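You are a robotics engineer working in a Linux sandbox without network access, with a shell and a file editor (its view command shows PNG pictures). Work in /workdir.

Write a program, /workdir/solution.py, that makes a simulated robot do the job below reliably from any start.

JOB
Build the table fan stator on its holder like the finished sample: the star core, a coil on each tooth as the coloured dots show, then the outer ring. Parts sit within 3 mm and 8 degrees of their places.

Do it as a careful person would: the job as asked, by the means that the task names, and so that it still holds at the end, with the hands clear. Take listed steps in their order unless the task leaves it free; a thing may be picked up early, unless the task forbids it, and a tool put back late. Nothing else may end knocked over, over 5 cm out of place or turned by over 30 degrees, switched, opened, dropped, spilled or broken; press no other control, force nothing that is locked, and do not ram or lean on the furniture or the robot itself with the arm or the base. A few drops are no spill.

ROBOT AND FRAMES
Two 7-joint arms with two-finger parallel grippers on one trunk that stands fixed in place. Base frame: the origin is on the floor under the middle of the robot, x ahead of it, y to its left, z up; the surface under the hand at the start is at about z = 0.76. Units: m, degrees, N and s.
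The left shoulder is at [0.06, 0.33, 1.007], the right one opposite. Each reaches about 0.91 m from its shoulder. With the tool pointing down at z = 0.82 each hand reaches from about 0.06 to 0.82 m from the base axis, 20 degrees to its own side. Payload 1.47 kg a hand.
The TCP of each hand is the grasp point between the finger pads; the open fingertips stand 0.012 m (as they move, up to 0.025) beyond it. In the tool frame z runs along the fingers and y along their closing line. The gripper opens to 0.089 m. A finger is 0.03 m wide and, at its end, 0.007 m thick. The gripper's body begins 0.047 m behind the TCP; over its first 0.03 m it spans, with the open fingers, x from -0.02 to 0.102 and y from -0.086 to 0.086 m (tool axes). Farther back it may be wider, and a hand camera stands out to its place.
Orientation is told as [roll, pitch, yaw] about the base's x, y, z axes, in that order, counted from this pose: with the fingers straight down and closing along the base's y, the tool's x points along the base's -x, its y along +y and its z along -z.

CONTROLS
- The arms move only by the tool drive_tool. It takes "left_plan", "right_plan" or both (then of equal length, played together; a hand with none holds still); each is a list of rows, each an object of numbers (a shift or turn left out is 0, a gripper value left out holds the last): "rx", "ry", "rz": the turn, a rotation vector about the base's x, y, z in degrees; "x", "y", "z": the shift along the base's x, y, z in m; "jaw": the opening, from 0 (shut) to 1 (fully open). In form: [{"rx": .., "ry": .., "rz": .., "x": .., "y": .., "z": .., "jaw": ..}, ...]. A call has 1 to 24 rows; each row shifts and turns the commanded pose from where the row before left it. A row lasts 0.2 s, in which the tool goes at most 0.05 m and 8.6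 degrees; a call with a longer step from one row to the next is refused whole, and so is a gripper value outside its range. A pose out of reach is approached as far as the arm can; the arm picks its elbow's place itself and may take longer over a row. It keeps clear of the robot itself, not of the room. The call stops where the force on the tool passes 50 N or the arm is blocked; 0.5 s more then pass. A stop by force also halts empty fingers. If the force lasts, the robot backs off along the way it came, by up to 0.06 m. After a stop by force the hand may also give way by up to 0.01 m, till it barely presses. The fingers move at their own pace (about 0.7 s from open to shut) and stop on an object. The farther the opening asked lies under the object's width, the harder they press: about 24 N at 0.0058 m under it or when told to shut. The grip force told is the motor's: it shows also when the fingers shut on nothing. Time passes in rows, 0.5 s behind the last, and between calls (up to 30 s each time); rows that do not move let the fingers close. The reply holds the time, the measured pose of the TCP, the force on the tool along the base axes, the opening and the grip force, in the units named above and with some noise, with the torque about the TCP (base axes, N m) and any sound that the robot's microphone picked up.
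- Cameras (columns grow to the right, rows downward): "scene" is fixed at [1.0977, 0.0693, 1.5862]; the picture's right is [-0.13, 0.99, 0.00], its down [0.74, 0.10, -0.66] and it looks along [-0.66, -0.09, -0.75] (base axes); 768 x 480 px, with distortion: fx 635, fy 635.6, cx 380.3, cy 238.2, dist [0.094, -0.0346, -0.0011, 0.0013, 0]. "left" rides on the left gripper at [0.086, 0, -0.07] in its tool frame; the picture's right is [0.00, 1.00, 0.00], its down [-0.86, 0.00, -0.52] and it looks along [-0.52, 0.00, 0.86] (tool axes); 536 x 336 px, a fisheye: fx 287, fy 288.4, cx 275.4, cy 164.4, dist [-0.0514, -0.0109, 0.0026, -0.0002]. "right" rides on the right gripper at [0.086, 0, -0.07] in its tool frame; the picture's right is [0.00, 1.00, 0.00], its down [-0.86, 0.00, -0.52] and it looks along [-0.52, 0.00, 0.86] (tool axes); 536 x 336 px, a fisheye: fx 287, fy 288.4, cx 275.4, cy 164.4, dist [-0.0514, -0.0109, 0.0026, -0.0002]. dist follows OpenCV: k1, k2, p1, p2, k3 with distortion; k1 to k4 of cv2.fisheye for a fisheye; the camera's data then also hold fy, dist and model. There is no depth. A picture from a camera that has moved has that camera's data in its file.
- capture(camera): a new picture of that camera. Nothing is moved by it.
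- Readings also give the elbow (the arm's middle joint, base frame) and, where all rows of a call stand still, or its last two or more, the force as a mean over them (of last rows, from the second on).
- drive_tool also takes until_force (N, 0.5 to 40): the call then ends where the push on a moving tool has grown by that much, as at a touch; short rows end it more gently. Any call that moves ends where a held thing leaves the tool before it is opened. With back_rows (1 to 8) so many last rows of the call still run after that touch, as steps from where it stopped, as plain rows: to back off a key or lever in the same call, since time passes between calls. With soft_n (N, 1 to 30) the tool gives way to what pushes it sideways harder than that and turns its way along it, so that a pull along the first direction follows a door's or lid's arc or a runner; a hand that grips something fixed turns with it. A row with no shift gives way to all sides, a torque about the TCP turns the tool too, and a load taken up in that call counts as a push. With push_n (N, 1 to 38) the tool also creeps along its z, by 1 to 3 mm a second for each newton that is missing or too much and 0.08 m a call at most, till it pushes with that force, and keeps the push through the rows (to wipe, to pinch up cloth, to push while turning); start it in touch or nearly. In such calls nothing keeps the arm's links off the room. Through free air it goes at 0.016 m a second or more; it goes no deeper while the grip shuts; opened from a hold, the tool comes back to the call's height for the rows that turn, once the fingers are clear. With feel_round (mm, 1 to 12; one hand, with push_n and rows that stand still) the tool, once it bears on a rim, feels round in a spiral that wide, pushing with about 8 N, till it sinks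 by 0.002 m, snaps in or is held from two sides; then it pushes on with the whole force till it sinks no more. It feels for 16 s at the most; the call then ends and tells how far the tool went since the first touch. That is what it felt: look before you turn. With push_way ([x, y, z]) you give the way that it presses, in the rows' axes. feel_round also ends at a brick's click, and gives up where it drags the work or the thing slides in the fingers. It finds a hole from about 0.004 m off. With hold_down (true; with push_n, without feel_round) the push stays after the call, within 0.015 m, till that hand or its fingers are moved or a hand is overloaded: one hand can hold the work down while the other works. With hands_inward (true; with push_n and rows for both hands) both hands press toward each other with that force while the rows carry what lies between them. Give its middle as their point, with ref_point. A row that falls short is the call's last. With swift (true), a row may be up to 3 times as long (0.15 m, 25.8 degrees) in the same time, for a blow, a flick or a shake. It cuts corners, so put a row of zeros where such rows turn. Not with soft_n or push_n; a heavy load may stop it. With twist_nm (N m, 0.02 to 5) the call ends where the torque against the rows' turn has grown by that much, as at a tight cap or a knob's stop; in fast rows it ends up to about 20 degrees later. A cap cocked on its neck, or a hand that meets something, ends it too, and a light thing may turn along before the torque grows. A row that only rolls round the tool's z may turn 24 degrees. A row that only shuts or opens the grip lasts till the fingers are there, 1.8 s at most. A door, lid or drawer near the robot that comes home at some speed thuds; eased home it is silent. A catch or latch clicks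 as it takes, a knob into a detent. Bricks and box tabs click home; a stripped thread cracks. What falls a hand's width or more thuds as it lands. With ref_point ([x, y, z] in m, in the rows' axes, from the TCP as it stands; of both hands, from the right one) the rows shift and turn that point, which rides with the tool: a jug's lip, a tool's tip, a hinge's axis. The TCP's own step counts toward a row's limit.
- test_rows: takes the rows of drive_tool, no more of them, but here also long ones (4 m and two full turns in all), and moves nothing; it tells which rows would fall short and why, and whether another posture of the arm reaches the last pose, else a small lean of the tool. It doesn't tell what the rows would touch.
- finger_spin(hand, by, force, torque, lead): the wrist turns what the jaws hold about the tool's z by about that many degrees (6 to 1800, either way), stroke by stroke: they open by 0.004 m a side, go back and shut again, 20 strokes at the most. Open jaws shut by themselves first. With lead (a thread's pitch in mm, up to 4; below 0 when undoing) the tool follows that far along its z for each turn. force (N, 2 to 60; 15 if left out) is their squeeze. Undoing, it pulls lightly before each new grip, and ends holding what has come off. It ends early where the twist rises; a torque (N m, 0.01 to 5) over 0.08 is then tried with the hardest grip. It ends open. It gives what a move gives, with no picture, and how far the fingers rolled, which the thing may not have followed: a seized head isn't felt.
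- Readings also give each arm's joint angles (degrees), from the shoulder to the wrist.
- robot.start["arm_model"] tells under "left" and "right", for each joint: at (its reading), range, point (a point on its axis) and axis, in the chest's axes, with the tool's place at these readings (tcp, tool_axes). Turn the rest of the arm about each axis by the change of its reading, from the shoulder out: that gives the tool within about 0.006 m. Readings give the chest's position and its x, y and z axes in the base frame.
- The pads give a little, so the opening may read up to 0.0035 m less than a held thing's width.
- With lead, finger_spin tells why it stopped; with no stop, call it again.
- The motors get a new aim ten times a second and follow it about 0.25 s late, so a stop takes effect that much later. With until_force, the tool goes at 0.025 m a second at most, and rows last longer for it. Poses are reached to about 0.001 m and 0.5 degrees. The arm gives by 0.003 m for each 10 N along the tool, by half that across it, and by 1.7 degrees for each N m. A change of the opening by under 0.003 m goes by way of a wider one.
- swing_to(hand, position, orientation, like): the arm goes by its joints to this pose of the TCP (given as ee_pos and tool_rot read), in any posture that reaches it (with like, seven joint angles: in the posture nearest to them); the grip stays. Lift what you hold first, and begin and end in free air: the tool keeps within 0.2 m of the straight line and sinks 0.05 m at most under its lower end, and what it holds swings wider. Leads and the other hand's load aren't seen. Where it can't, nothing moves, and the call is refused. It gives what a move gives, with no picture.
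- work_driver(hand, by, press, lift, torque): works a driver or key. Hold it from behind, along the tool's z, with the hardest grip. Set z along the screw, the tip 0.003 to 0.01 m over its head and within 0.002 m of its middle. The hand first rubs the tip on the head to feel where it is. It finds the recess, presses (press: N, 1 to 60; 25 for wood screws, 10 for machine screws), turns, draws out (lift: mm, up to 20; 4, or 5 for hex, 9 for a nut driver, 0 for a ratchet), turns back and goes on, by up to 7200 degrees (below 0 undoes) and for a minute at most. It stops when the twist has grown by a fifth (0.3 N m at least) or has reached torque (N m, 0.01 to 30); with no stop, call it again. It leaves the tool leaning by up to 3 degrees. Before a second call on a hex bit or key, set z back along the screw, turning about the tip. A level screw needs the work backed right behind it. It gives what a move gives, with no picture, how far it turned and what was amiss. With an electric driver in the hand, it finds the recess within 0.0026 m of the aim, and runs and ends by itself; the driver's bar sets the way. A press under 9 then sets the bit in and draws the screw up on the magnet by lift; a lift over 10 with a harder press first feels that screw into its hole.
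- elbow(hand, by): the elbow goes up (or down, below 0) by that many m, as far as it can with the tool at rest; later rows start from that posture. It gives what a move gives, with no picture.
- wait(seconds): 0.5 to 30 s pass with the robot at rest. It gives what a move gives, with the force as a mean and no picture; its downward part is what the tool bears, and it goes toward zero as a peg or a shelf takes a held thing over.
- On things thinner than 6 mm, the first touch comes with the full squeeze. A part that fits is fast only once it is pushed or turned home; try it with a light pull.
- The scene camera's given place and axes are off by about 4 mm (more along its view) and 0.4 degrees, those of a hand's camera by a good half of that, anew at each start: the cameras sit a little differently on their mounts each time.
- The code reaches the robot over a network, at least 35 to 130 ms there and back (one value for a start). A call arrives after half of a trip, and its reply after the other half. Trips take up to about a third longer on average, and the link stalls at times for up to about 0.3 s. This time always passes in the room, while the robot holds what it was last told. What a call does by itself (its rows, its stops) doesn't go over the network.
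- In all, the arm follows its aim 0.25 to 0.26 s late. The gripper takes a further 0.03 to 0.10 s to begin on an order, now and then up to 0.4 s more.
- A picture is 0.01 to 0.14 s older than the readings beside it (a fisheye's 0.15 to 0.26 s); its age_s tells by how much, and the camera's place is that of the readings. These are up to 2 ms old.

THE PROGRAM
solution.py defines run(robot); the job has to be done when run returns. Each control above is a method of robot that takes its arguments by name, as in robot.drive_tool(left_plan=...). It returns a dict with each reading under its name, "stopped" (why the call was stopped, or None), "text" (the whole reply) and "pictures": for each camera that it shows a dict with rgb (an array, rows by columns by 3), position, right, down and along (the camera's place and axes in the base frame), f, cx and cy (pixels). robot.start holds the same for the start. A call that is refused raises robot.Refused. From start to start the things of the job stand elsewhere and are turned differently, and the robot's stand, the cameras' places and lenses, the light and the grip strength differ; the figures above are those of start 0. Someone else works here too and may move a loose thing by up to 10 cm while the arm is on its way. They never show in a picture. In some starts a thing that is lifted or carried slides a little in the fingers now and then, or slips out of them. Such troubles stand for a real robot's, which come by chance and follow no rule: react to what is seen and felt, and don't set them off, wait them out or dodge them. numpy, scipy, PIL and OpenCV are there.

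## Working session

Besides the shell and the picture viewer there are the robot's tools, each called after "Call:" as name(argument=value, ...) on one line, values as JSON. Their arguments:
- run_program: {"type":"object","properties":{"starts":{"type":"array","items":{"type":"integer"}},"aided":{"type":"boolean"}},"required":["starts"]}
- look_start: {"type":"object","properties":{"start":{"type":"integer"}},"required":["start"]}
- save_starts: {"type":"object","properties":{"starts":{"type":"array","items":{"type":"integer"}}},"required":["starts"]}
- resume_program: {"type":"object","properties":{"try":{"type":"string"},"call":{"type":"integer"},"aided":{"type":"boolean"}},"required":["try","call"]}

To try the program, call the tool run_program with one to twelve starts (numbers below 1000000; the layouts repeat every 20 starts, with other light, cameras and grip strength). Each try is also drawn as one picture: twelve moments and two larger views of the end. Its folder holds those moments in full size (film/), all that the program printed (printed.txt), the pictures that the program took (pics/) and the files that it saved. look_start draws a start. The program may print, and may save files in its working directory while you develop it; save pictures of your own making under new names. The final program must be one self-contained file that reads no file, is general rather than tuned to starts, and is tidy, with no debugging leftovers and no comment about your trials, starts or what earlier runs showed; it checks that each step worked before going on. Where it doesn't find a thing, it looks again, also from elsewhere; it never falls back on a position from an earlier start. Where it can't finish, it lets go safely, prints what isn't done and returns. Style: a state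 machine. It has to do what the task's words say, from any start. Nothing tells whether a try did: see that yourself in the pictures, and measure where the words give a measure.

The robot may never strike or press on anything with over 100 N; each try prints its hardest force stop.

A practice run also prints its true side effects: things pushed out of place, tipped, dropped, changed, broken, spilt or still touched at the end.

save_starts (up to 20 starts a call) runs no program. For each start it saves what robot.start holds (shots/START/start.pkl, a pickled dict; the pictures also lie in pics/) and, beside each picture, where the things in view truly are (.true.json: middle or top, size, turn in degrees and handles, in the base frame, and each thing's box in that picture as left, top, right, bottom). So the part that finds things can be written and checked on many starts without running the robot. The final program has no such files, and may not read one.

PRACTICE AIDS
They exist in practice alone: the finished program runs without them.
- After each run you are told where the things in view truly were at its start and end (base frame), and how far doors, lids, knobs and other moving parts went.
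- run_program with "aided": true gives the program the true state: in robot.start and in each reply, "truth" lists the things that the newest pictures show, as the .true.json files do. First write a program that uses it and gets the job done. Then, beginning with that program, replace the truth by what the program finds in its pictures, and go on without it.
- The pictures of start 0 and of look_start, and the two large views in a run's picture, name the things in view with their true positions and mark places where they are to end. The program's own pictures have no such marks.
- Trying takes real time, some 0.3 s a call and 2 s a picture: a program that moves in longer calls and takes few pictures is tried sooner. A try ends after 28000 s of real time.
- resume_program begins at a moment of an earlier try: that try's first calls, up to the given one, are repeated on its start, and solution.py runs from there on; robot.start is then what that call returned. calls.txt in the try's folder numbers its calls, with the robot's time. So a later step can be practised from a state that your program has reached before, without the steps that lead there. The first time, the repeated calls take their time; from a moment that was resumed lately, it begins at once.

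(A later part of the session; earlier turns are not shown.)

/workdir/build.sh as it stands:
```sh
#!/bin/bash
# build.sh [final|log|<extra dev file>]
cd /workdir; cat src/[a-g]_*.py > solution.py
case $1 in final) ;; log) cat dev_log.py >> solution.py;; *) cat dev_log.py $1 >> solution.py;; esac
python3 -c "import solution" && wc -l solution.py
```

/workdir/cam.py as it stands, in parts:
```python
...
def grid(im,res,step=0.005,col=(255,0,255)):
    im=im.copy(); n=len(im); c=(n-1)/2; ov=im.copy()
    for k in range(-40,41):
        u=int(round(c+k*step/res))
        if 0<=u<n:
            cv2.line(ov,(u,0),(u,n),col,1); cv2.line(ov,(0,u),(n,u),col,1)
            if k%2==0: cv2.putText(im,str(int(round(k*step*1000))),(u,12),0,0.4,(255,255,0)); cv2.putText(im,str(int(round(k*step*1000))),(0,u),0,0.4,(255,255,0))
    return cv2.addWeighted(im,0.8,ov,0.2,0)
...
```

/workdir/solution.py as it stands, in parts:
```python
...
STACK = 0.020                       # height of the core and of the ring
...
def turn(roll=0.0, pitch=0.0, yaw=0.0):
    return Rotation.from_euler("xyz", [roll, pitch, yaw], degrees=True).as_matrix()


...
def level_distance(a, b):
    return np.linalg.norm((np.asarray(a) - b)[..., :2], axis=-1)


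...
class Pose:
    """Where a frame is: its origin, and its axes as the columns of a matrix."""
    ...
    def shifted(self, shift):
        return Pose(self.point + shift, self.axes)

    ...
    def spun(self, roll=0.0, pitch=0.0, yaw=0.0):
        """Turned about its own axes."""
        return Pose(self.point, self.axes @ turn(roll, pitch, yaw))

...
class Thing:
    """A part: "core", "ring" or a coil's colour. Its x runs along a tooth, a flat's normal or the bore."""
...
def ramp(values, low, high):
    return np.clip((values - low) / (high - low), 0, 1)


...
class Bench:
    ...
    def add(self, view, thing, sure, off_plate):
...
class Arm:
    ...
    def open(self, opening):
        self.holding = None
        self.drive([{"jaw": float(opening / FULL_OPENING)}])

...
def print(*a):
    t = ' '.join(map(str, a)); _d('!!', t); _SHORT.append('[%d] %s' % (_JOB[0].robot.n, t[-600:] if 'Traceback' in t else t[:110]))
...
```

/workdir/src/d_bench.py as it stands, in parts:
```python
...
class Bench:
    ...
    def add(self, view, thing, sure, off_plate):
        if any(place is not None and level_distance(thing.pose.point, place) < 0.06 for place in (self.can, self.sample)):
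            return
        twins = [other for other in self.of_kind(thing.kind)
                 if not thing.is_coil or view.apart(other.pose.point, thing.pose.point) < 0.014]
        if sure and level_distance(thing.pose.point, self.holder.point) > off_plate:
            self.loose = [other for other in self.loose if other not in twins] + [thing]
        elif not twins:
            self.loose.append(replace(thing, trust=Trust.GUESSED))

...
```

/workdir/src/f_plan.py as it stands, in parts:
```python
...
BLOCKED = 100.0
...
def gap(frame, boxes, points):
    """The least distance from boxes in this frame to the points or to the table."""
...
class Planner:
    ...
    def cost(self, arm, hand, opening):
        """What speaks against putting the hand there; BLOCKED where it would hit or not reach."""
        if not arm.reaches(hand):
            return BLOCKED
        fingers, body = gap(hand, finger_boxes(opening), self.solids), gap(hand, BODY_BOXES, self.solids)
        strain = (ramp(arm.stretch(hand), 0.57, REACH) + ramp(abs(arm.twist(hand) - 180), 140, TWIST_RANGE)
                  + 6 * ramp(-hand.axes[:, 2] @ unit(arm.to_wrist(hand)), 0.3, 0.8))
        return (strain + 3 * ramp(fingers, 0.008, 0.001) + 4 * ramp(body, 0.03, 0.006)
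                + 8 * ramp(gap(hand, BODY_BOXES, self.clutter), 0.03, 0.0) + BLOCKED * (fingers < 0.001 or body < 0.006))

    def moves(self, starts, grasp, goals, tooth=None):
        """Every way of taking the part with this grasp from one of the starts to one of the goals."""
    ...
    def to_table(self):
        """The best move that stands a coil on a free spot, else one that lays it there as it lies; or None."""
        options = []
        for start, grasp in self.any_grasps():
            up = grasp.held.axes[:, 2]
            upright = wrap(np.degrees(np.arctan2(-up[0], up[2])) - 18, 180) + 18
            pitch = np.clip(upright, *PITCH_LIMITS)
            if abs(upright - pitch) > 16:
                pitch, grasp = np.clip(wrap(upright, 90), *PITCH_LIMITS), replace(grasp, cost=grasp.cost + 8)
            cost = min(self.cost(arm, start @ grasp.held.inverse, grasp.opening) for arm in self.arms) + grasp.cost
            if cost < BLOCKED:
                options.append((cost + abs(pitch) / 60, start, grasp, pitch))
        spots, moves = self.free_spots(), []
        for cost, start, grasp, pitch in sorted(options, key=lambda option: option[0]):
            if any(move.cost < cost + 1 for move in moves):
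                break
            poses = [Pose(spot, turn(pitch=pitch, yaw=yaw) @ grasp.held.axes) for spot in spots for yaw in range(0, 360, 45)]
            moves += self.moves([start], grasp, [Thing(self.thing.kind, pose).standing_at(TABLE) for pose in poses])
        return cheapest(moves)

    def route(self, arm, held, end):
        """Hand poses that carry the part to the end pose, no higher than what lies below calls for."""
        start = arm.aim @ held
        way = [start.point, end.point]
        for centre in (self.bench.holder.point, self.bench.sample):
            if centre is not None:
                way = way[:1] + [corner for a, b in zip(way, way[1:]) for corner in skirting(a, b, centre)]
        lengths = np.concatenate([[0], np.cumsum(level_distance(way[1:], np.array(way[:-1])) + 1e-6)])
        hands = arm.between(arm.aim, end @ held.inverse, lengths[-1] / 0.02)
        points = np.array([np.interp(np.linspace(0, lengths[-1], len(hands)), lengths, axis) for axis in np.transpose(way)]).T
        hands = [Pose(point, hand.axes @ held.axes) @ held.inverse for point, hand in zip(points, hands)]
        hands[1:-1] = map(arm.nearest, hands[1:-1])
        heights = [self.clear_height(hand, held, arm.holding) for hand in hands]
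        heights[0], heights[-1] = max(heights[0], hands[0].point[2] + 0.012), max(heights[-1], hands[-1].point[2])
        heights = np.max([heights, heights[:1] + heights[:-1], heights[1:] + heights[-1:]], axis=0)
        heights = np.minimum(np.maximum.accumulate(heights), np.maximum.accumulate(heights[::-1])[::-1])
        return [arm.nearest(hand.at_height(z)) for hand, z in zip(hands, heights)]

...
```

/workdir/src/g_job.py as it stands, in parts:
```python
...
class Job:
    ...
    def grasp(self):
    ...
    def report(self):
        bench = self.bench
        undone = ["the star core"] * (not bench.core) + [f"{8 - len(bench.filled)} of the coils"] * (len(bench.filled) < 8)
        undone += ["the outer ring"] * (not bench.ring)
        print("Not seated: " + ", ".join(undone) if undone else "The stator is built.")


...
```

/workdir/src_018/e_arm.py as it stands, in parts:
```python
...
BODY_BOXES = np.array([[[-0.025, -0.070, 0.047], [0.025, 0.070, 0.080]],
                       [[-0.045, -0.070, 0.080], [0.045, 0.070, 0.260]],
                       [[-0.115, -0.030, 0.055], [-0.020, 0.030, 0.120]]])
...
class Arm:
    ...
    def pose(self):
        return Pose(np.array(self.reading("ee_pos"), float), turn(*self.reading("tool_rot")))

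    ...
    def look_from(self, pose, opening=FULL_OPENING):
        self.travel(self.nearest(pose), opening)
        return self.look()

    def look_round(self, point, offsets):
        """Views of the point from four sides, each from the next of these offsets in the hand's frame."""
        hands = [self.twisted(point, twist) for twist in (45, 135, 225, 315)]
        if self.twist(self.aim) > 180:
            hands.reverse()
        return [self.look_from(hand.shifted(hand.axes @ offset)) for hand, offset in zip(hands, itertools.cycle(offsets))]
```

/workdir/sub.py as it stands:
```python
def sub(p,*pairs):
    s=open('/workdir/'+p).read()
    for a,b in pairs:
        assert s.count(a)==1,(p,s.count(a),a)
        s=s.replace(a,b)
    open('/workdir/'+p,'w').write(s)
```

View /workdir/v/a.png

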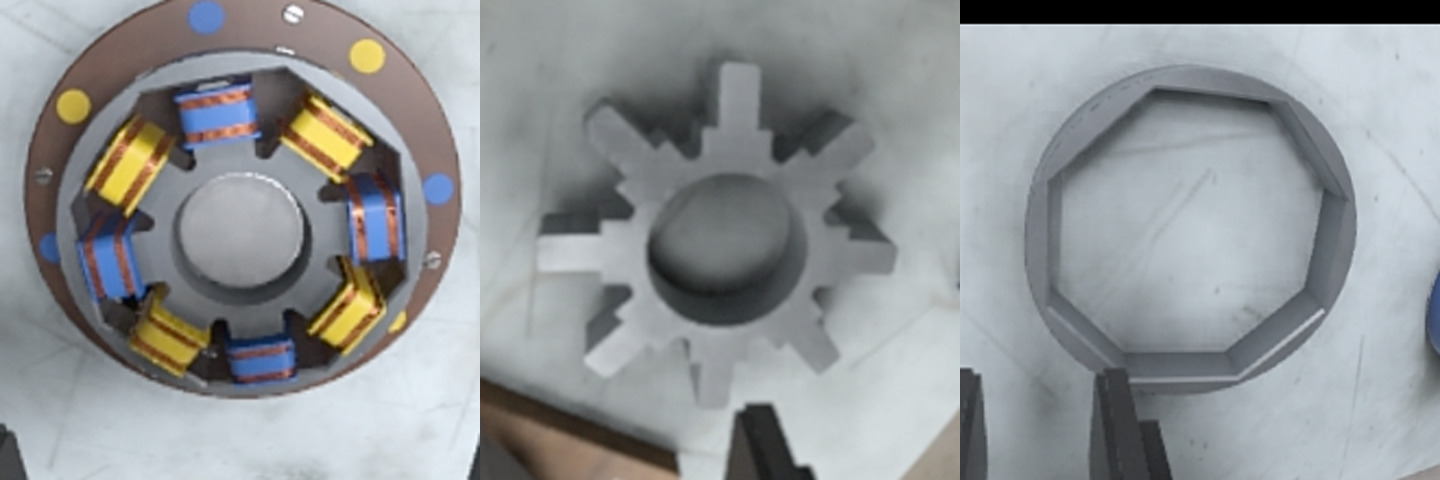

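View /workdir/runs/024_start42/film.png

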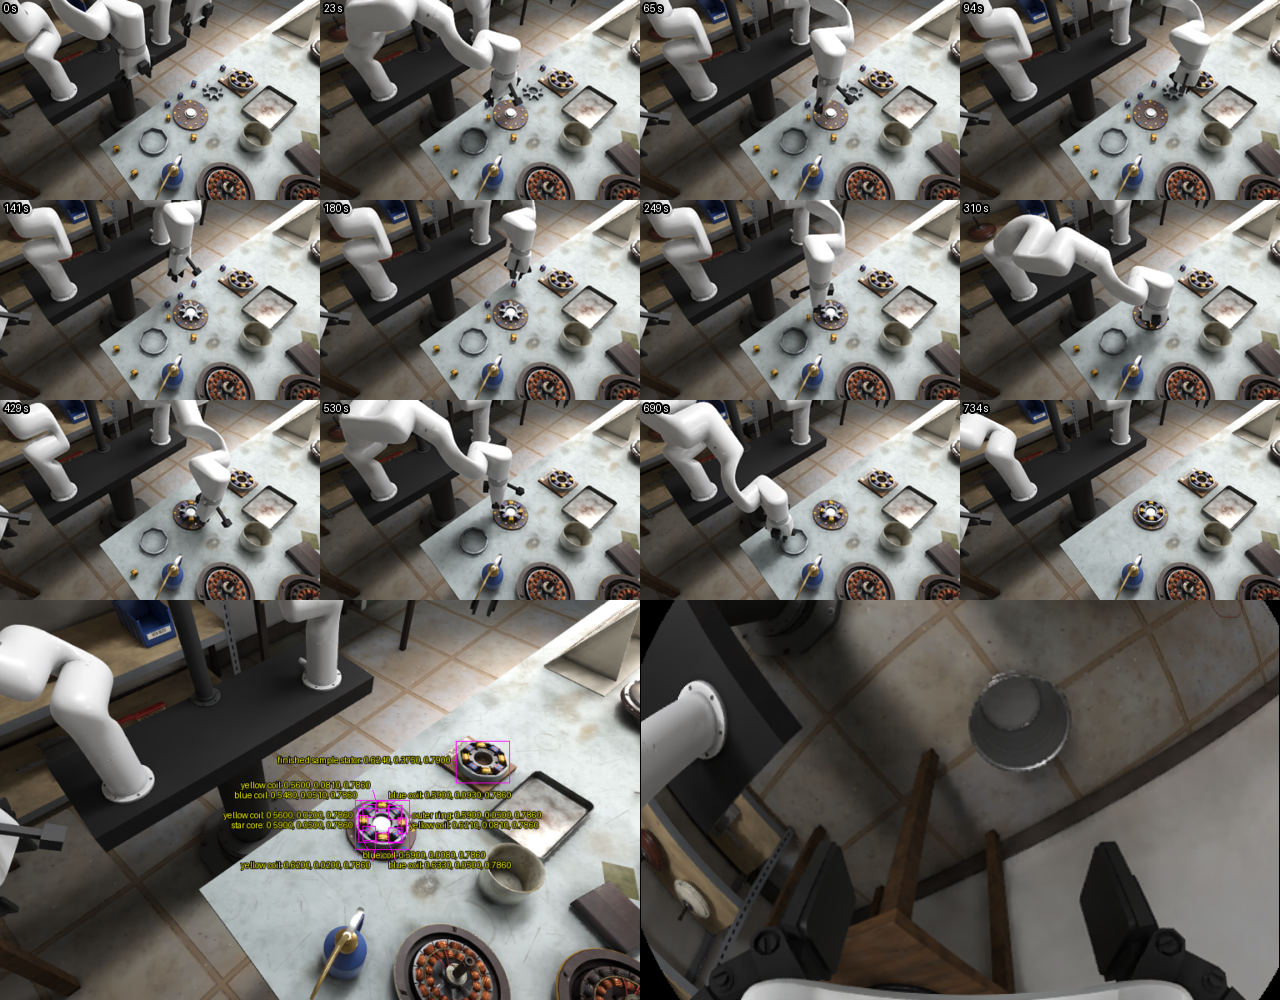

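```bash
cd /workdir && sed -n 38,246p src/c_find.py; ./build.sh final; python3 -m pyflakes solution.py 2>&1 | head; awk 'length>120{print FILENAME": "FNR": "length}' src/*.py; python3 - <<'E'
import ast,re,collections
s=open('/workdir/solution.py').read(); t=ast.parse(s)
names=set()
for n in ast.walk(t):
    if isinstance(n,(ast.FunctionDef,ast.ClassDef)): names.add(n.name)
    if isinstance(n,ast.Name) and isinstance(n.ctx,ast.Store): names.add(n.id)
    if isinstance(n,ast.Attribute) and isinstance(n.ctx,ast.Store): names.add(n.attr)
    if isinstance(n,ast.alias): names.add(n.asname or n.name)
    if isinstance(n,ast.arg): names.add(n.arg)
c=collections.Counter(re.findall(r'\w+',s))
print([n for n in names if c[n]<2 and c[n.upper()]<2])
E
```

```text
def visible_outline(view, thing, foot):
    """The top edges and, with `foot`, the foot of every wall that the camera faces."""
    points, tangents = OUTLINES[thing.kind]
    eye = thing.pose.local(view.camera.point)
    facing = (np.cross(tangents, UP) * unit(eye - points)).sum(1) > 0.12 if foot else slice(0)
    return (np.concatenate([points + (STACK / 2 - BEVEL) * UP, points[facing] - STACK / 2 * UP]),
            np.concatenate([tangents, tangents[facing]]))


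def fit_outline(views, thing, freedom, reaches=(5, 3, 2, 1.5), foot=True):
    """The core or ring laid on the edges in these views, and the share of its outline that is found."""
    def misses(pose):
        return np.concatenate([e.misses(pose) for e in edges])

    for reach in reaches:
        edges = [match_edges(view, thing.pose, *visible_outline(view, thing, foot), reach) for view in views]
        weights, miss = np.concatenate([e.weights for e in edges]), misses(thing.pose)
        slopes = np.array([(misses(thing.pose.nudged(1e-5 * way)) - miss) / 1e-5 for way in freedom]).T
        step = np.zeros(len(freedom))
        for _ in range(8):
            trusted = slopes.T * weights / (1 + ((miss + slopes @ step) / (reach / 3)) ** 2)
            step = -np.linalg.solve(trusted @ slopes + 400 * np.eye(len(step)), trusted @ miss)
        thing = Thing(thing.kind, thing.pose.nudged(step @ freedom))
    shares = [(e.weights * (np.abs(e.misses(thing.pose)) < 1.0)).sum() / max(len(e.weights), 120) for e in edges]
    return thing, min(shares)


def outline_guesses(views, kind, grid, count):
    """The poses, with the top face on the grid, at which the outline matches best; each with its score."""
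    field = 0
    for view in views:
        light = cv2.GaussianBlur(view.plan(np.log(view.balanced.mean(2) + 20), grid), (0, 0), 0.8)
        along_x, along_y = np.gradient(light)
        slope = (along_x + 1j * along_y) * cv2.erode(view.plan(view.clear, grid), np.ones((5, 5)))
        field = field + slope ** 2 / (np.abs(slope) ** 2 + 0.03 ** 2) / len(views)
    half = int(np.ceil(RING_RADIUS / grid.step)) + 1
    yaws, scores = np.arange(0, 45, 3.0), []
    for yaw in yaws:
        points, tangents = (part @ turn(yaw=yaw).T for part in OUTLINES[kind])
        kernel = np.zeros((2 * half + 1, 2 * half + 1), complex)
        cells = np.round(points[:, :2] / grid.step).astype(int) + half
        np.add.at(kernel, tuple(cells.T), -(tangents[:, 0] + 1j * tangents[:, 1]) ** 2 / len(points))
        scores.append(sum(cv2.filter2D(part(field).astype(np.float32), -1, part(kernel).astype(np.float32),
                                       borderType=cv2.BORDER_CONSTANT) for part in (np.real, np.imag)))
    score, yaw = np.max(scores, axis=0), yaws[np.argmax(scores, axis=0)]
    return [(score[cell], Thing(kind, Pose(grid.points[cell] - STACK / 2 * grid.lean[:, 2], grid.lean).spun(yaw=yaw[cell])))
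            for cell in itertools.islice(grid.peaks(score, 0.12, 0.012), count)]


def best_fit(fits):
    return max(fits, key=lambda fit: fit[1], default=(None, 0.0))


def find_outline(view, kind, centre, half_size, hints):
    """The core or ring that lies flat on the table in that area, and how well it fits."""
    grid = Grid(centre, np.add(half_size, RING_RADIUS), 0.0015, TABLE + STACK)
    guesses = [guess for _, guess in outline_guesses([view], kind, grid, 3)]
    guesses += [Thing(kind, Pose.level(at_height(hint.pose.point, TABLE + STACK / 2), hint.pose.yaw)) for hint in hints]
    return best_fit(fit_outline([view], guess, SLIDE_AND_SPIN) for guess in guesses)


def examine_outline(views, kind, centre):
    """The core or ring near there, at any height and lean, and how well it fits."""
    fits = []
    for tilt, count in ((0, 1), (10, 6), (20, 10)):
        leans = [shortest_turn(UP, turn(pitch=tilt, yaw=yaw)[:, 2]) for yaw in np.arange(count) * 360 / count]
        guesses = [guess for lean in leans for z in TABLE + STACK + np.arange(0, 0.046, 0.009 if tilt else 0.005)
                   for guess in outline_guesses(views, kind, Grid(centre, 0.12, 0.002, z, lean), 1)]
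        fits += [fit_outline(views, guess, ANY_WAY, reaches=(7, 5, 3, 2, 1.5))
                 for _, guess in sorted(guesses, key=lambda guess: -guess[0])[:4]]
        if best_fit(fits)[1] > 0.55:
            break
    return best_fit(fits)


# ------------------------------------------------------------------ the coils, by their colours

WINDING = COIL - (0.0, 0.002, 0.002)
COIL_BORE = np.array([0.011, 0.021])
COPPER_BAND = (0.0036, 0.0066)      # on either side of the tape, from the coil's middle
RESTS = [np.eye(3), turn(pitch=90), turn(roll=90)]      # upright, on a flange, on its side


class CoilSight:
    """Rays of a view round a place, each with what a coil's paint or its copper would gain by it."""

    def __init__(self, view, colour, centre, radius, count, hidden_below=0.0):
        self.eye, self.hidden_below = view.camera.point, hidden_below
        line = unit(centre - self.eye)
        across = unit(np.cross(line, view.camera.axes[:, 1]))
        index = np.arange(count)
        disc = radius * np.sqrt((index + 0.5) / count)[:, None] * heading(137.508 * index)[:, :2]
        points = centre + disc @ np.array([across, np.cross(line, across)])
        pixels = view.project(points)
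        paints = sample(view.paints, pixels)
        own, copper = paints[:, COLOURS.index(colour)], paints[:, 2]
        lit = ramp(sample(view.balanced, pixels).max(1), 20, 50)
        foreign = (1 - own - copper) * lit
        self.shown = sample(view.clear, pixels)
        self.gains = np.array([own - foreign - 0.4 * copper, 0.8 * copper - foreign - 0.4 * own]) * self.shown
        self.rays = unit(points - self.eye).astype(np.float32)
        self.area = np.pi * radius ** 2 / count

    def cast(self, points, axes):
        """For coils at these poses: which rays hit them, and which of those meet copper."""
        origin = np.einsum("ni,nij->jn", self.eye - points, axes).astype(np.float32)[..., None]
        rays = np.moveaxis(axes.astype(np.float32), -1, 0) @ self.rays.T + np.float32(1e-9)
        middle, stride = -origin / rays, 1 / np.abs(rays)

        def crossing(size):
            half = (size / 2).astype(np.float32)[:, None, None] * stride
            return (middle - half).max(0), (middle + half).min(0)

        def in_bore(depth):
            return ((np.abs(origin[1] + depth * rays[1]) < COIL_BORE[0] / 2)
                    & (np.abs(origin[2] + depth * rays[2]) < COIL_BORE[1] / 2))

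        near, far = crossing(COIL)
        outer, inner = (np.abs(origin[0] + depth * rays[0]) for depth in (near, crossing(WINDING)[0]))
        wire = (np.maximum(outer, inner) < COPPER_BAND[1]) & (inner > COPPER_BAND[0])
        bore = in_bore(near)
        high = self.eye[2] + near * self.rays[:, 2] > self.hidden_below
        return (near < far) & high & ~(bore & in_bore(far)), wire | bore

    def scores(self, points, axes):
        hit, copper = self.cast(points, axes)
        return ((hit & ~copper) @ self.gains[0] + (hit & copper) @ self.gains[1]) * self.area

    def share(self, pose):
        """How well the view agrees with a coil at this pose, up to 1."""
        hit = self.cast(pose.point[None], pose.axes[None])[0][0]
        seen = max(hit @ self.shown, 0.6 * hit.sum(), 1)
        return float(self.scores(pose.point[None], pose.axes[None])[0] / (seen * self.area))


def fit_coil(views, coil, freedom, shift=0.002, swing=8.0, rays=1500, hidden_below=0.0):
    """The coil moved to where the views agree best with it, their gain, and how well they agree."""
    sights = [CoilSight(view, coil.kind, coil.pose.point, 0.022 + 2 * shift, rays, hidden_below) for view in views]
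    spread = freedom * np.repeat([shift, np.radians(swing)], 3)
    draws, pose = np.random.default_rng(0), coil.pose
    for scale in 0.72 ** np.arange(9):
        steps = draws.normal(size=(6 * len(freedom), len(freedom))) @ spread * scale
        steps = np.concatenate([steps, -steps])
        axes = Rotation.from_rotvec(steps[:, 3:]).as_matrix() @ pose.axes
        scores = sum(sight.scores(pose.point + steps[:, :3], axes) for sight in sights)
        pose = pose.nudged(steps[np.argsort(-scores)[:len(steps) // 7]].mean(0))
    gain = sum(sight.scores(pose.point[None], pose.axes[None])[0] for sight in sights)
    return Thing(coil.kind, pose), gain, np.mean([sight.share(pose) for sight in sights])


def resting_coil(view, colour, spot, rests):
    """The best fitting coil that rests on the table on the line of sight to the spot, and how well it fits."""
    eye, guesses = view.camera.point, []
    sight = CoilSight(view, colour, spot, 0.034, 700)
    shifts = Grid((0, 0), 0.006, 0.003, 0.0).points.reshape(-1, 3)
    for rest in rests:
        z = TABLE + np.abs(rest[2]) @ COIL / 2
        points = np.tile(eye + (spot - eye) * (z - eye[2]) / (spot[2] - eye[2]) + shifts, (12, 1))
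        yaws = np.repeat(np.arange(0, 180, 15), len(shifts))
        axes = Rotation.from_euler("z", yaws[:, None], degrees=True).as_matrix() @ rest
        scores = sight.scores(points, axes)
        first = scores.argmax()
        second = np.where(np.abs(wrap(yaws - yaws[first], 180)) > 40, scores, -np.inf).argmax()
        guesses += [(scores[i], Thing(colour, Pose(points[i], axes[i]))) for i in (first, second)]
    guesses.sort(key=lambda guess: -guess[0])
    coil, _, share = best_fit(fit_coil([view], coil, SLIDE_AND_SPIN) for _, coil in guesses[:4])
    return coil, share


def find_coils(view, centre, half_size, rests):
    """The coils in that area, taken to rest on the table, each with how well it fits."""
    grid = Grid(centre, half_size, 0.002, TABLE + COIL[2] / 2)
    for index, colour in enumerate(COLOURS):
        for _ in range(8):
            paint = grid.mean_over(view.plan(view.paints[..., index], grid), 0, 0.013)
            if paint.max() < 0.22:
                break
            spot = grid.points[np.unravel_index(paint.argmax(), paint.shape)]
            coil, share = resting_coil(view, colour, spot, rests)
            view = view.without([coil.box(0.0015), spot + circle(0.008, 0, 8)[0]])
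            yield coil, share


def examine_coil(views, colour, centre):
    """The coil near there, at any height and lying any way, and how well it fits."""
    def painted(z):
        grid = Grid(centre, 0.07, 0.002, z)
        paint = np.mean([view.plan(view.paints[..., COLOURS.index(colour)], grid) for view in views], axis=0)
        score = grid.mean_over(paint ** 2, 0, 0.013)
        return grid.points[np.unravel_index(score.argmax(), score.shape)], score.max()

    spot, score = best_fit(map(painted, TABLE + np.arange(0.008, 0.07, 0.004)))
    if score < 0.04:
        return None, 0.0
    sights = [CoilSight(view, colour, spot, 0.03, 500) for view in views]
    axes = Rotation.random(600, np.random.default_rng(0)).as_matrix()
    guesses = []
    for point in spot - np.outer((0.0, 0.005, 0.010), UP):
        scores = sum(sight.scores(np.tile(point, (len(axes), 1)), axes) for sight in sights)
        guesses += [(scores[i], Thing(colour, Pose(point, axes[i]))) for i in np.argsort(-scores)[:20]]
    unlike = []
    for _, coil in sorted(guesses, key=lambda guess: -guess[0]):
        if all((coil.likeness_to(other.pose).axes * other.pose.axes).sum() < 2.7 for other in unlike):
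            unlike.append(coil)
    coil = best_fit(fit_coil(views, coil, ANY_WAY, 0.003, 14.0, rays=700) for coil in unlike[:6])[0]
    coil, _, share = fit_coil(views, coil, ANY_WAY, 0.001, 5.0, rays=2000)
    return Thing(colour, max(coil.likenesses(), key=lambda pose: pose.axes[2, 2])), share


1739 solution.py
python3.13: No module named pyflakes
src/c_find.py: 83: 124
src/d_bench.py: 159: 122
src/e_arm.py: 221: 122
src/f_plan.py: 81: 121
src/f_plan.py: 159: 125
src/f_plan.py: 172: 126
src/g_job.py: 420: 123
['__matmul__']
```

```bash
cd /workdir && cat > ed.py <<'E'
from sub import sub
sub('src/c_find.py',('''    return [(score[cell], Thing(kind, Pose(grid.points[cell] - STACK / 2 * grid.lean[:, 2], grid.lean).spun(yaw=yaw[cell])))
''','''    middles = grid.points - STACK / 2 * grid.lean[:, 2]
    return [(score[cell], Thing(kind, Pose(middles[cell], grid.lean).spun(yaw=yaw[cell])))
'''))
sub('src/d_bench.py',('''        if any(place is not None and level_distance(thing.pose.point, place) < 0.06 for place in (self.can, self.sample)):
''','''        fixtures = [place for place in (self.can, self.sample) if place is not None]
        if any(level_distance(thing.pose.point, place) < 0.06 for place in fixtures):
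'''))
sub('src/e_arm.py',('''        return [self.look_from(hand.shifted(hand.axes @ offset)) for hand, offset in zip(hands, itertools.cycle(offsets))]
''','''        return [self.look_from(hand.shifted(hand.axes @ offset))
                for hand, offset in zip(hands, itertools.cycle(offsets))]
'''))
sub('src/f_plan.py',('''                + 8 * ramp(gap(hand, BODY_BOXES, self.clutter), 0.03, 0.0) + BLOCKED * (fingers < 0.001 or body < 0.006))
''','''                + 8 * ramp(gap(hand, BODY_BOXES, self.clutter), 0.03, 0.0)
                + BLOCKED * (fingers < 0.001 or body < 0.006))
'''),
('''            poses = [Pose(spot, turn(pitch=pitch, yaw=yaw) @ grasp.held.axes) for spot in spots for yaw in range(0, 360, 45)]
''','''            poses = [Pose(spot, turn(pitch=pitch, yaw=yaw) @ grasp.held.axes)
                     for spot in spots for yaw in range(0, 360, 45)]
'''),
('''        points = np.array([np.interp(np.linspace(0, lengths[-1], len(hands)), lengths, axis) for axis in np.transpose(way)]).T
''','''        stations = np.linspace(0, lengths[-1], len(hands))
        points = np.array([np.interp(stations, lengths, axis) for axis in np.transpose(way)]).T
'''))
sub('src/g_job.py',('''        undone = ["the star core"] * (not bench.core) + [f"{8 - len(bench.filled)} of the coils"] * (len(bench.filled) < 8)
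        undone += ["the outer ring"] * (not bench.ring)
''','''        bare = 8 - len(bench.filled)
        steps = {"the star core": bench.core, f"{bare} of the coils": not bare, "the outer ring": bench.ring}
        undone = [step for step, done in steps.items() if not done]
'''))
E
python3 ed.py; ./build.sh final; awk 'length>120' solution.py | wc -l; grep -n "print(\|open(\|truth\|pickle" solution.py; md5sum solution.py; cp solution.py final_a.py
```

```text
1746 solution.py
0
1095:    def open(self, opening):
1369:                print(f"{state.name.lower().replace('_', ' ')}: {trouble}")
1596:            arm.open(min(arm.reading("width") + (0.0045 if self.move.thing.is_coil else 0.011), FULL_OPENING))
1742:        print("Not seated: " + ", ".join(undone) if undone else "The stator is built.")
62920165f34c7242f9184ef68812e38b  solution.py
```

Call:
run_program(starts=[100,101,102,103,104,105,106,107,108,109])

```text
start 100: the program ran to its end; ended at 728 s after 488 calls; force stops 0; side effects: none; picture: runs/025_start100/film.png
truly, at the start (base frame, m): star core middle [0.603, 0.159, 0.77], turned -83.0 degrees; blue coil middle [0.662, 0.071, 0.776], turned -160.0 degrees; blue coil middle [0.557, -0.115, 0.776], turned 178.0 degrees; blue coil middle [0.503, 0.166, 0.776], turned 36.0 degrees; blue coil middle [0.511, 0.309, 0.776], turned -23.0 degrees; yellow coil middle [0.472, -0.083, 0.776], turned -148.0 degrees; yellow coil middle [0.652, -0.081, 0.776], turned 52.0 degrees; yellow coil middle [0.587, -0.198, 0.776], turned -159.0 degrees; yellow coil middle [0.641, -0.188, 0.776], turned -7.0 degrees; outer ring middle [0.594, -0.308, 0.77], turned -101.0 degrees; oil can middle [0.755, -0.29, 0.853], turned 110.0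 degrees; finished sample stator middle [0.615, 0.322, 0.79], turned -90.0 degrees
truly, at the end (base frame, m): star core middle [0.589, 0.001, 0.786], turned -91.0 degrees; blue coil middle [0.633, 0.0, 0.786], turned 180.0 degrees; blue coil middle [0.589, -0.042, 0.786], turned -90.0 degrees; blue coil middle [0.547, 0.001, 0.786], turned -1.0 degrees; blue coil middle [0.59, 0.043, 0.786], turned -91.0 degrees; yellow coil middle [0.621, 0.031, 0.786], turned -135.0 degrees; yellow coil middle [0.56, 0.032, 0.786], turned -48.0 degrees; yellow coil middle [0.559, -0.029, 0.786], turned -136.0 degrees; yellow coil middle [0.619, -0.03, 0.786], turned 134.0 degrees; outer ring middle [0.589, 0.001, 0.786], turned -93.0 degrees; finished sample stator middle [0.615, 0.322, 0.79], turned -90.0 degrees
The stator is built.

start 101: the program ran to its end; ended at 912 s after 616 calls; force stops 0; side effects: none; picture: runs/025_start101/film.png
truly, at the start (base frame, m): star core middle [0.586, 0.181, 0.77], turned -102.0 degrees; blue coil middle [0.461, -0.121, 0.776], turned 60.0 degrees; blue coil middle [0.459, 0.123, 0.776], turned -73.0 degrees; blue coil middle [0.484, 0.04, 0.776], turned -8.0 degrees; blue coil middle [0.474, -0.015, 0.776], turned 95.0 degrees; yellow coil middle [0.592, -0.289, 0.776], turned -114.0 degrees; yellow coil middle [0.516, -0.309, 0.776], turned 118.0 degrees; yellow coil middle [0.501, -0.057, 0.776], turned 146.0 degrees; yellow coil middle [0.667, -0.09, 0.776], turned 166.0 degrees; outer ring middle [0.62, -0.185, 0.77], turned -81.0 degrees; finished sample stator middle [0.624, 0.325, 0.79], turned -90.0 degrees
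truly, at the end (base frame, m): star core middle [0.59, 0.0, 0.786], turned -135.0 degrees; blue coil middle [0.547, 0.0, 0.786], turned 0.0 degrees; blue coil middle [0.59, 0.043, 0.786], turned -90.0 degrees; blue coil middle [0.633, 0.0, 0.786], turned 0.0 degrees; blue coil middle [0.59, -0.043, 0.786], turned 90.0 degrees; yellow coil middle [0.56, -0.03, 0.786], turned -135.0 degrees; yellow coil middle [0.62, -0.03, 0.786], turned 135.0 degrees; yellow coil middle [0.621, 0.031, 0.786], turned -135.0 degrees; yellow coil middle [0.559, 0.031, 0.786], turned 135.0 degrees; outer ring middle [0.59, 0.0, 0.786], turned -44.0 degrees; finished sample stator middle [0.624, 0.325, 0.79], turned -90.0 degrees
carry: the part slipped out of the fingers
recover: the left arm was stopped: stopped in row 2 (left hand): the held thing left the tool; the commanded pose is now the measured one
carry: the part slipped out of the fingers
stand coil: the part slipped out of the fingers
The stator is built.

start 102: the program ran to its end; ended at 674 s after 471 calls; force stops 0; side effects: none; picture: runs/025_start102/film.png
truly, at the start (base frame, m): star core middle [0.571, 0.23, 0.77], turned -109.0 degrees; blue coil middle [0.485, 0.002, 0.776], turned 176.0 degrees; blue coil middle [0.476, 0.192, 0.776], turned 119.0 degrees; blue coil middle [0.502, 0.389, 0.776], turned 84.0 degrees; blue coil middle [0.488, 0.084, 0.776], turned -178.0 degrees; yellow coil middle [0.541, -0.046, 0.776], turned -126.0 degrees; yellow coil middle [0.511, -0.308, 0.776], turned -22.0 degrees; yellow coil middle [0.638, -0.31, 0.776], turned 170.0 degrees; yellow coil middle [0.684, -0.029, 0.776], turned 133.0 degrees; outer ring middle [0.583, -0.167, 0.77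], turned -145.0 degrees; finished sample stator middle [0.624, 0.375, 0.79], turned -90.0 degrees
truly, at the end (base frame, m): star core middle [0.59, 0.05, 0.786], turned -135.0 degrees; blue coil middle [0.59, 0.008, 0.786], turned -90.0 degrees; blue coil middle [0.59, 0.093, 0.786], turned 90.0 degrees; blue coil middle [0.633, 0.05, 0.786], turned 0.0 degrees; blue coil middle [0.547, 0.05, 0.786], turned -180.0 degrees; yellow coil middle [0.62, 0.081, 0.786], turned -135.0 degrees; yellow coil middle [0.56, 0.019, 0.786], turned 45.0 degrees; yellow coil middle [0.559, 0.08, 0.786], turned 135.0 degrees; yellow coil middle [0.62, 0.02, 0.786], turned 135.0 degrees; outer ring middle [0.589, 0.05, 0.786], turned -134.0 degrees; finished sample stator middle [0.624, 0.375, 0.79], turned -90.0 degrees
The stator is built.

start 103: the program ran to its end; ended at 608 s after 399 calls; force stops 0; side effects: none; picture: runs/025_start103/film.png
truly, at the start (base frame, m): star core middle [0.692, 0.053, 0.77], turned -103.0 degrees; blue coil middle [0.662, 0.165, 0.776], turned -153.0 degrees; blue coil middle [0.5, 0.088, 0.776], turned -162.0 degrees; blue coil middle [0.557, 0.14, 0.776], turned 162.0 degrees; blue coil middle [0.575, 0.085, 0.776], turned -115.0 degrees; yellow coil middle [0.692, -0.107, 0.776], turned 133.0 degrees; yellow coil middle [0.602, -0.398, 0.776], turned 54.0 degrees; yellow coil middle [0.491, -0.066, 0.776], turned 14.0 degrees; yellow coil middle [0.51, -0.412, 0.776], turned -97.0 degrees; outer ring middle [0.581, -0.244, 0.77], turned -53.0 degrees; grey fan top cover middle [0.808, 0.772, 0.833], turned 130.0 degrees; grey fan stator middle [0.808, 0.772, 0.853], turned 130.0 degrees; grey fan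 bottom cover middle [0.808, 0.772, 0.794], turned 130.0 degrees; gearbox leaflet middle [0.593, 0.973, 0.892], turned -90.0 degrees; finished sample stator middle [0.624, 0.275, 0.79], turned -90.0 degrees; oil can middle [0.755, -0.34, 0.853], turned 110.0 degrees
truly, at the end (base frame, m): star core middle [0.591, -0.05, 0.786], turned -135.0 degrees; blue coil middle [0.548, -0.05, 0.786], turned 180.0 degrees; blue coil middle [0.633, -0.051, 0.786], turned 180.0 degrees; blue coil middle [0.59, -0.007, 0.786], turned 90.0 degrees; blue coil middle [0.59, -0.093, 0.786], turned -90.0 degrees; yellow coil middle [0.62, -0.081, 0.786], turned 135.0 degrees; yellow coil middle [0.56, -0.019, 0.786], turned 135.0 degrees; yellow coil middle [0.621, -0.02, 0.786], turned 44.0 degrees; yellow coil middle [0.559, -0.08, 0.786], turned -135.0 degrees; outer ring middle [0.591, -0.05, 0.786], turned -45.0 degrees; finished sample stator middle [0.624, 0.275, 0.79], turned -90.0 degrees
The stator is built.

start 104: the program ran to its end; ended at 583 s after 425 calls; force stops 0; side effects: none; picture: runs/025_start104/film.png
truly, at the start (base frame, m): star core middle [0.48, 0.209, 0.77], turned 108.0 degrees; blue coil middle [0.352, -0.084, 0.776], turned -57.0 degrees; blue coil middle [0.334, 0.123, 0.776], turned -150.0 degrees; blue coil middle [0.341, -0.042, 0.776], turned -113.0 degrees; blue coil middle [0.361, 0.269, 0.776], turned -111.0 degrees; yellow coil middle [0.304, 0.015, 0.776], turned -100.0 degrees; yellow coil middle [0.34, -0.168, 0.776], turned 141.0 degrees; yellow coil middle [0.491, -0.278, 0.776], turned -128.0 degrees; yellow coil middle [0.324, 0.075, 0.776], turned -115.0 degrees; outer ring middle [0.473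, -0.138, 0.77], turned -95.0 degrees; oil can middle [0.605, -0.24, 0.853], turned 110.0 degrees; finished sample stator middle [0.474, 0.375, 0.79], turned -90.0 degrees; rewound fan stator middle [0.75, -0.1, 0.837], turned 160.0 degrees; rewound fan bottom cover middle [0.75, -0.1, 0.778], turned 160.0 degrees; plastic tub middle [0.7, 0.14, 0.803], turned 90.0 degrees
truly, at the end (base frame, m): star core middle [0.44, 0.049, 0.786], turned 90.0 degrees; blue coil middle [0.44, 0.007, 0.786], turned 90.0 degrees; blue coil middle [0.483, 0.049, 0.786], turned 180.0 degrees; blue coil middle [0.398, 0.05, 0.786], turned -1.0 degrees; blue coil middle [0.44, 0.093, 0.786], turned -91.0 degrees; yellow coil middle [0.411, 0.08, 0.786], turned -45.0 degrees; yellow coil middle [0.41, 0.019, 0.786], turned -135.0 degrees; yellow coil middle [0.471, 0.019, 0.786], turned -45.0 degrees; yellow coil middle [0.47, 0.08, 0.786], turned -135.0 degrees; outer ring middle [0.441, 0.049, 0.786], turned -91.0 degrees; finished sample stator middle [0.474, 0.375, 0.79], turned -90.0 degrees; parts tray middle [0.65, 0.35, 0.772], turned 90.0 degrees
The stator is built.

start 105: the program ran to its end; ended at 603 s after 416 calls; force stops 0; side effects: none; picture: runs/025_start105/film.png
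truly, at the start (base frame, m): star core middle [0.639, 0.124, 0.77], turned -73.0 degrees; blue coil middle [0.689, -0.034, 0.776], turned -157.0 degrees; blue coil middle [0.478, -0.164, 0.776], turned -47.0 degrees; blue coil middle [0.54, 0.165, 0.776], turned 168.0 degrees; blue coil middle [0.505, 0.242, 0.776], turned -81.0 degrees; yellow coil middle [0.568, -0.37, 0.776], turned -174.0 degrees; yellow coil middle [0.519, -0.389, 0.776], turned 49.0 degrees; yellow coil middle [0.465, 0.097, 0.776], turned -150.0 degrees; yellow coil middle [0.617, -0.38, 0.776], turned -154.0 degrees; outer ring middle [0.585, -0.223, 0.77], turned -93.0 degrees; oil can middle [0.755, -0.34, 0.853], turned 110.0 degrees; finished sample stator middle [0.624, 0.275, 0.79], turned -90.0 degrees
truly, at the end (base frame, m): star core middle [0.59, -0.05, 0.786], turned -90.0 degrees; blue coil middle [0.632, -0.05, 0.786], turned 0.0 degrees; blue coil middle [0.59, -0.093, 0.786], turned -90.0 degrees; blue coil middle [0.547, -0.05, 0.786], turned 180.0 degrees; blue coil middle [0.589, -0.007, 0.786], turned -90.0 degrees; yellow coil middle [0.56, -0.08, 0.786], turned -136.0 degrees; yellow coil middle [0.62, -0.08, 0.786], turned 135.0 degrees; yellow coil middle [0.559, -0.02, 0.786], turned 135.0 degrees; yellow coil middle [0.62, -0.019, 0.786], turned 45.0 degrees; outer ring middle [0.59, -0.05, 0.786], turned -90.0 degrees; finished sample stator middle [0.624, 0.275, 0.79], turned -90.0 degrees
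The stator is built.

start 106: the program ran to its end; ended at 542 s after 354 calls; force stops 0; side effects: none; picture: runs/025_start106/film.png
truly, at the start (base frame, m): star core middle [0.621, 0.256, 0.77], turned -42.0 degrees; blue coil middle [0.688, 0.036, 0.776], turned -112.0 degrees; blue coil middle [0.488, 0.411, 0.776], turned -75.0 degrees; blue coil middle [0.513, 0.235, 0.776], turned 52.0 degrees; blue coil middle [0.468, 0.263, 0.776], turned -100.0 degrees; yellow coil middle [0.512, -0.128, 0.776], turned -87.0 degrees; yellow coil middle [0.482, 0.031, 0.776], turned -130.0 degrees; yellow coil middle [0.477, 0.092, 0.776], turned -61.0 degrees; yellow coil middle [0.607, -0.165, 0.776], turned -15.0 degrees; outer ring middle [0.604, -0.06, 0.77], turned -177.0 degrees; finished sample stator middle [0.624, 0.425, 0.79], turned -90.0 degrees
truly, at the end (base frame, m): star core middle [0.589, 0.1, 0.786], turned -45.0 degrees; blue coil middle [0.632, 0.1, 0.786], turned 180.0 degrees; blue coil middle [0.59, 0.144, 0.786], turned -90.0 degrees; blue coil middle [0.547, 0.101, 0.786], turned 0.0 degrees; blue coil middle [0.589, 0.057, 0.786], turned -90.0 degrees; yellow coil middle [0.62, 0.13, 0.786], turned -135.0 degrees; yellow coil middle [0.559, 0.07, 0.786], turned -135.0 degrees; yellow coil middle [0.559, 0.131, 0.786], turned -45.0 degrees; yellow coil middle [0.62, 0.07, 0.786], turned 135.0 degrees; outer ring middle [0.589, 0.101, 0.786], turned 180.0 degrees; finished sample stator middle [0.624, 0.425, 0.79], turned -90.0 degrees
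The stator is built.

start 107: the program ran to its end; ended at 633 s after 445 calls; force stops 0; side effects: none; picture: runs/025_start107/film.png
truly, at the start (base frame, m): star core middle [0.429, 0.109, 0.77], turned 173.0 degrees; blue coil middle [0.571, 0.039, 0.776], turned 176.0 degrees; blue coil middle [0.392, 0.249, 0.776], turned 124.0 degrees; blue coil middle [0.522, 0.117, 0.776], turned 88.0 degrees; blue coil middle [0.57, 0.079, 0.776], turned 75.0 degrees; yellow coil middle [0.379, -0.193, 0.776], turned 125.0 degrees; yellow coil middle [0.404, -0.256, 0.776], turned -166.0 degrees; yellow coil middle [0.39, 0.014, 0.776], turned 170.0 degrees; yellow coil middle [0.516, -0.344, 0.776], turned 131.0 degrees; outer ring middle [0.492, -0.229, 0.77], turned -89.0 degrees; finished sample stator middle [0.524, 0.275, 0.79], turned -90.0 degrees; oil can middle [0.655, -0.34, 0.853], turned 110.0 degrees; parts tray middle [0.7, 0.25, 0.772], turned 90.0 degrees; plastic tub middle [0.75, 0.04, 0.803], turned 90.0 degrees
truly, at the end (base frame, m): star core middle [0.49, -0.05, 0.786], turned -180.0 degrees; blue coil middle [0.447, -0.05, 0.786], turned 180.0 degrees; blue coil middle [0.49, -0.007, 0.786], turned 90.0 degrees; blue coil middle [0.49, -0.092, 0.786], turned 90.0 degrees; blue coil middle [0.533, -0.05, 0.786], turned 0.0 degrees; yellow coil middle [0.521, -0.019, 0.786], turned 45.0 degrees; yellow coil middle [0.46, -0.08, 0.786], turned -135.0 degrees; yellow coil middle [0.46, -0.019, 0.786], turned 135.0 degrees; yellow coil middle [0.521, -0.08, 0.786], turned -45.0 degrees; outer ring middle [0.49, -0.05, 0.786], turned -90.0 degrees; finished sample stator middle [0.524, 0.275, 0.79], turned -90.0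 degrees; oil can middle [0.655, -0.34, 0.853], turned 110.0 degrees
The stator is built.

start 108: the program ran to its end; ended at 617 s after 415 calls; force stops 0; side effects: none; picture: runs/025_start108/film.png
truly, at the start (base frame, m): star core middle [0.532, 0.064, 0.77], turned -154.0 degrees; blue coil middle [0.431, 0.095, 0.776], turned 75.0 degrees; blue coil middle [0.44, 0.223, 0.776], turned -128.0 degrees; blue coil middle [0.637, -0.176, 0.776], turned 132.0 degrees; blue coil middle [0.632, 0.079, 0.776], turned 89.0 degrees; yellow coil middle [0.457, -0.147, 0.776], turned 21.0 degrees; yellow coil middle [0.549, -0.384, 0.776], turned -178.0 degrees; yellow coil middle [0.425, -0.47, 0.776], turned 14.0 degrees; yellow coil middle [0.436, -0.425, 0.776], turned 42.0 degrees; outer ring middle [0.517, -0.287, 0.77], turned -84.0 degrees; finished sample stator middle [0.574, 0.225, 0.79], turned -90.0 degrees; oil can middle [0.705, -0.39, 0.853], turned 110.0 degrees
truly, at the end (base frame, m): star core middle [0.54, -0.1, 0.786], turned -180.0 degrees; blue coil middle [0.583, -0.1, 0.786], turned 0.0 degrees; blue coil middle [0.497, -0.1, 0.786], turned 179.0 degrees; blue coil middle [0.54, -0.142, 0.786], turned 90.0 degrees; blue coil middle [0.54, -0.057, 0.786], turned 90.0 degrees; yellow coil middle [0.51, -0.13, 0.786], turned 45.0 degrees; yellow coil middle [0.57, -0.07, 0.786], turned 45.0 degrees; yellow coil middle [0.57, -0.13, 0.786], turned 135.0 degrees; yellow coil middle [0.51, -0.07, 0.786], turned 135.0 degrees; outer ring middle [0.54, -0.1, 0.786], turned -91.0 degrees; oil can middle [0.705, -0.39, 0.853], turned 110.0 degrees; gearbox leaflet middle [0.543, 0.923, 0.892], turned -90.0 degrees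; finished sample stator middle [0.574, 0.225, 0.79], turned -90.0 degrees
The stator is built.

start 109: the program ran to its end; ended at 615 s after 406 calls; force stops 0; side effects: none; picture: runs/025_start109/film.png
truly, at the start (base frame, m): star core middle [0.482, 0.259, 0.77], turned -116.0 degrees; blue coil middle [0.412, -0.007, 0.776], turned 137.0 degrees; blue coil middle [0.341, 0.254, 0.776], turned 154.0 degrees; blue coil middle [0.331, 0.441, 0.776], turned -155.0 degrees; blue coil middle [0.335, 0.332, 0.776], turned -72.0 degrees; yellow coil middle [0.315, -0.093, 0.776], turned 10.0 degrees; yellow coil middle [0.364, -0.011, 0.776], turned 57.0 degrees; yellow coil middle [0.38, -0.228, 0.776], turned -82.0 degrees; yellow coil middle [0.322, -0.216, 0.776], turned 169.0 degrees; outer ring middle [0.417, -0.102, 0.77], turned -91.0 degrees; finished sample stator middle [0.474, 0.425, 0.79], turned -90.0 degrees; parts tray middle [0.65, 0.4, 0.772], turned 90.0 degrees; oil can middle [0.605, -0.19, 0.853], turned 110.0 degrees; plastic tub middle [0.7, 0.19, 0.803], turned 90.0 degrees
truly, at the end (base frame, m): star core middle [0.44, 0.1, 0.786], turned -135.0 degrees; blue coil middle [0.44, 0.057, 0.786], turned -90.0 degrees; blue coil middle [0.483, 0.1, 0.786], turned 180.0 degrees; blue coil middle [0.397, 0.1, 0.786], turned -180.0 degrees; blue coil middle [0.44, 0.143, 0.786], turned -90.0 degrees; yellow coil middle [0.41, 0.07, 0.786], turned 45.0 degrees; yellow coil middle [0.41, 0.13, 0.786], turned -45.0 degrees; yellow coil middle [0.47, 0.069, 0.786], turned -45.0 degrees; yellow coil middle [0.471, 0.13, 0.786], turned -135.0 degrees; outer ring middle [0.44, 0.1, 0.786], turned -90.0 degrees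; finished sample stator middle [0.474, 0.425, 0.79], turned -90.0 degrees; parts tray middle [0.65, 0.4, 0.772], turned 90.0 degrees
The stator is built.
```

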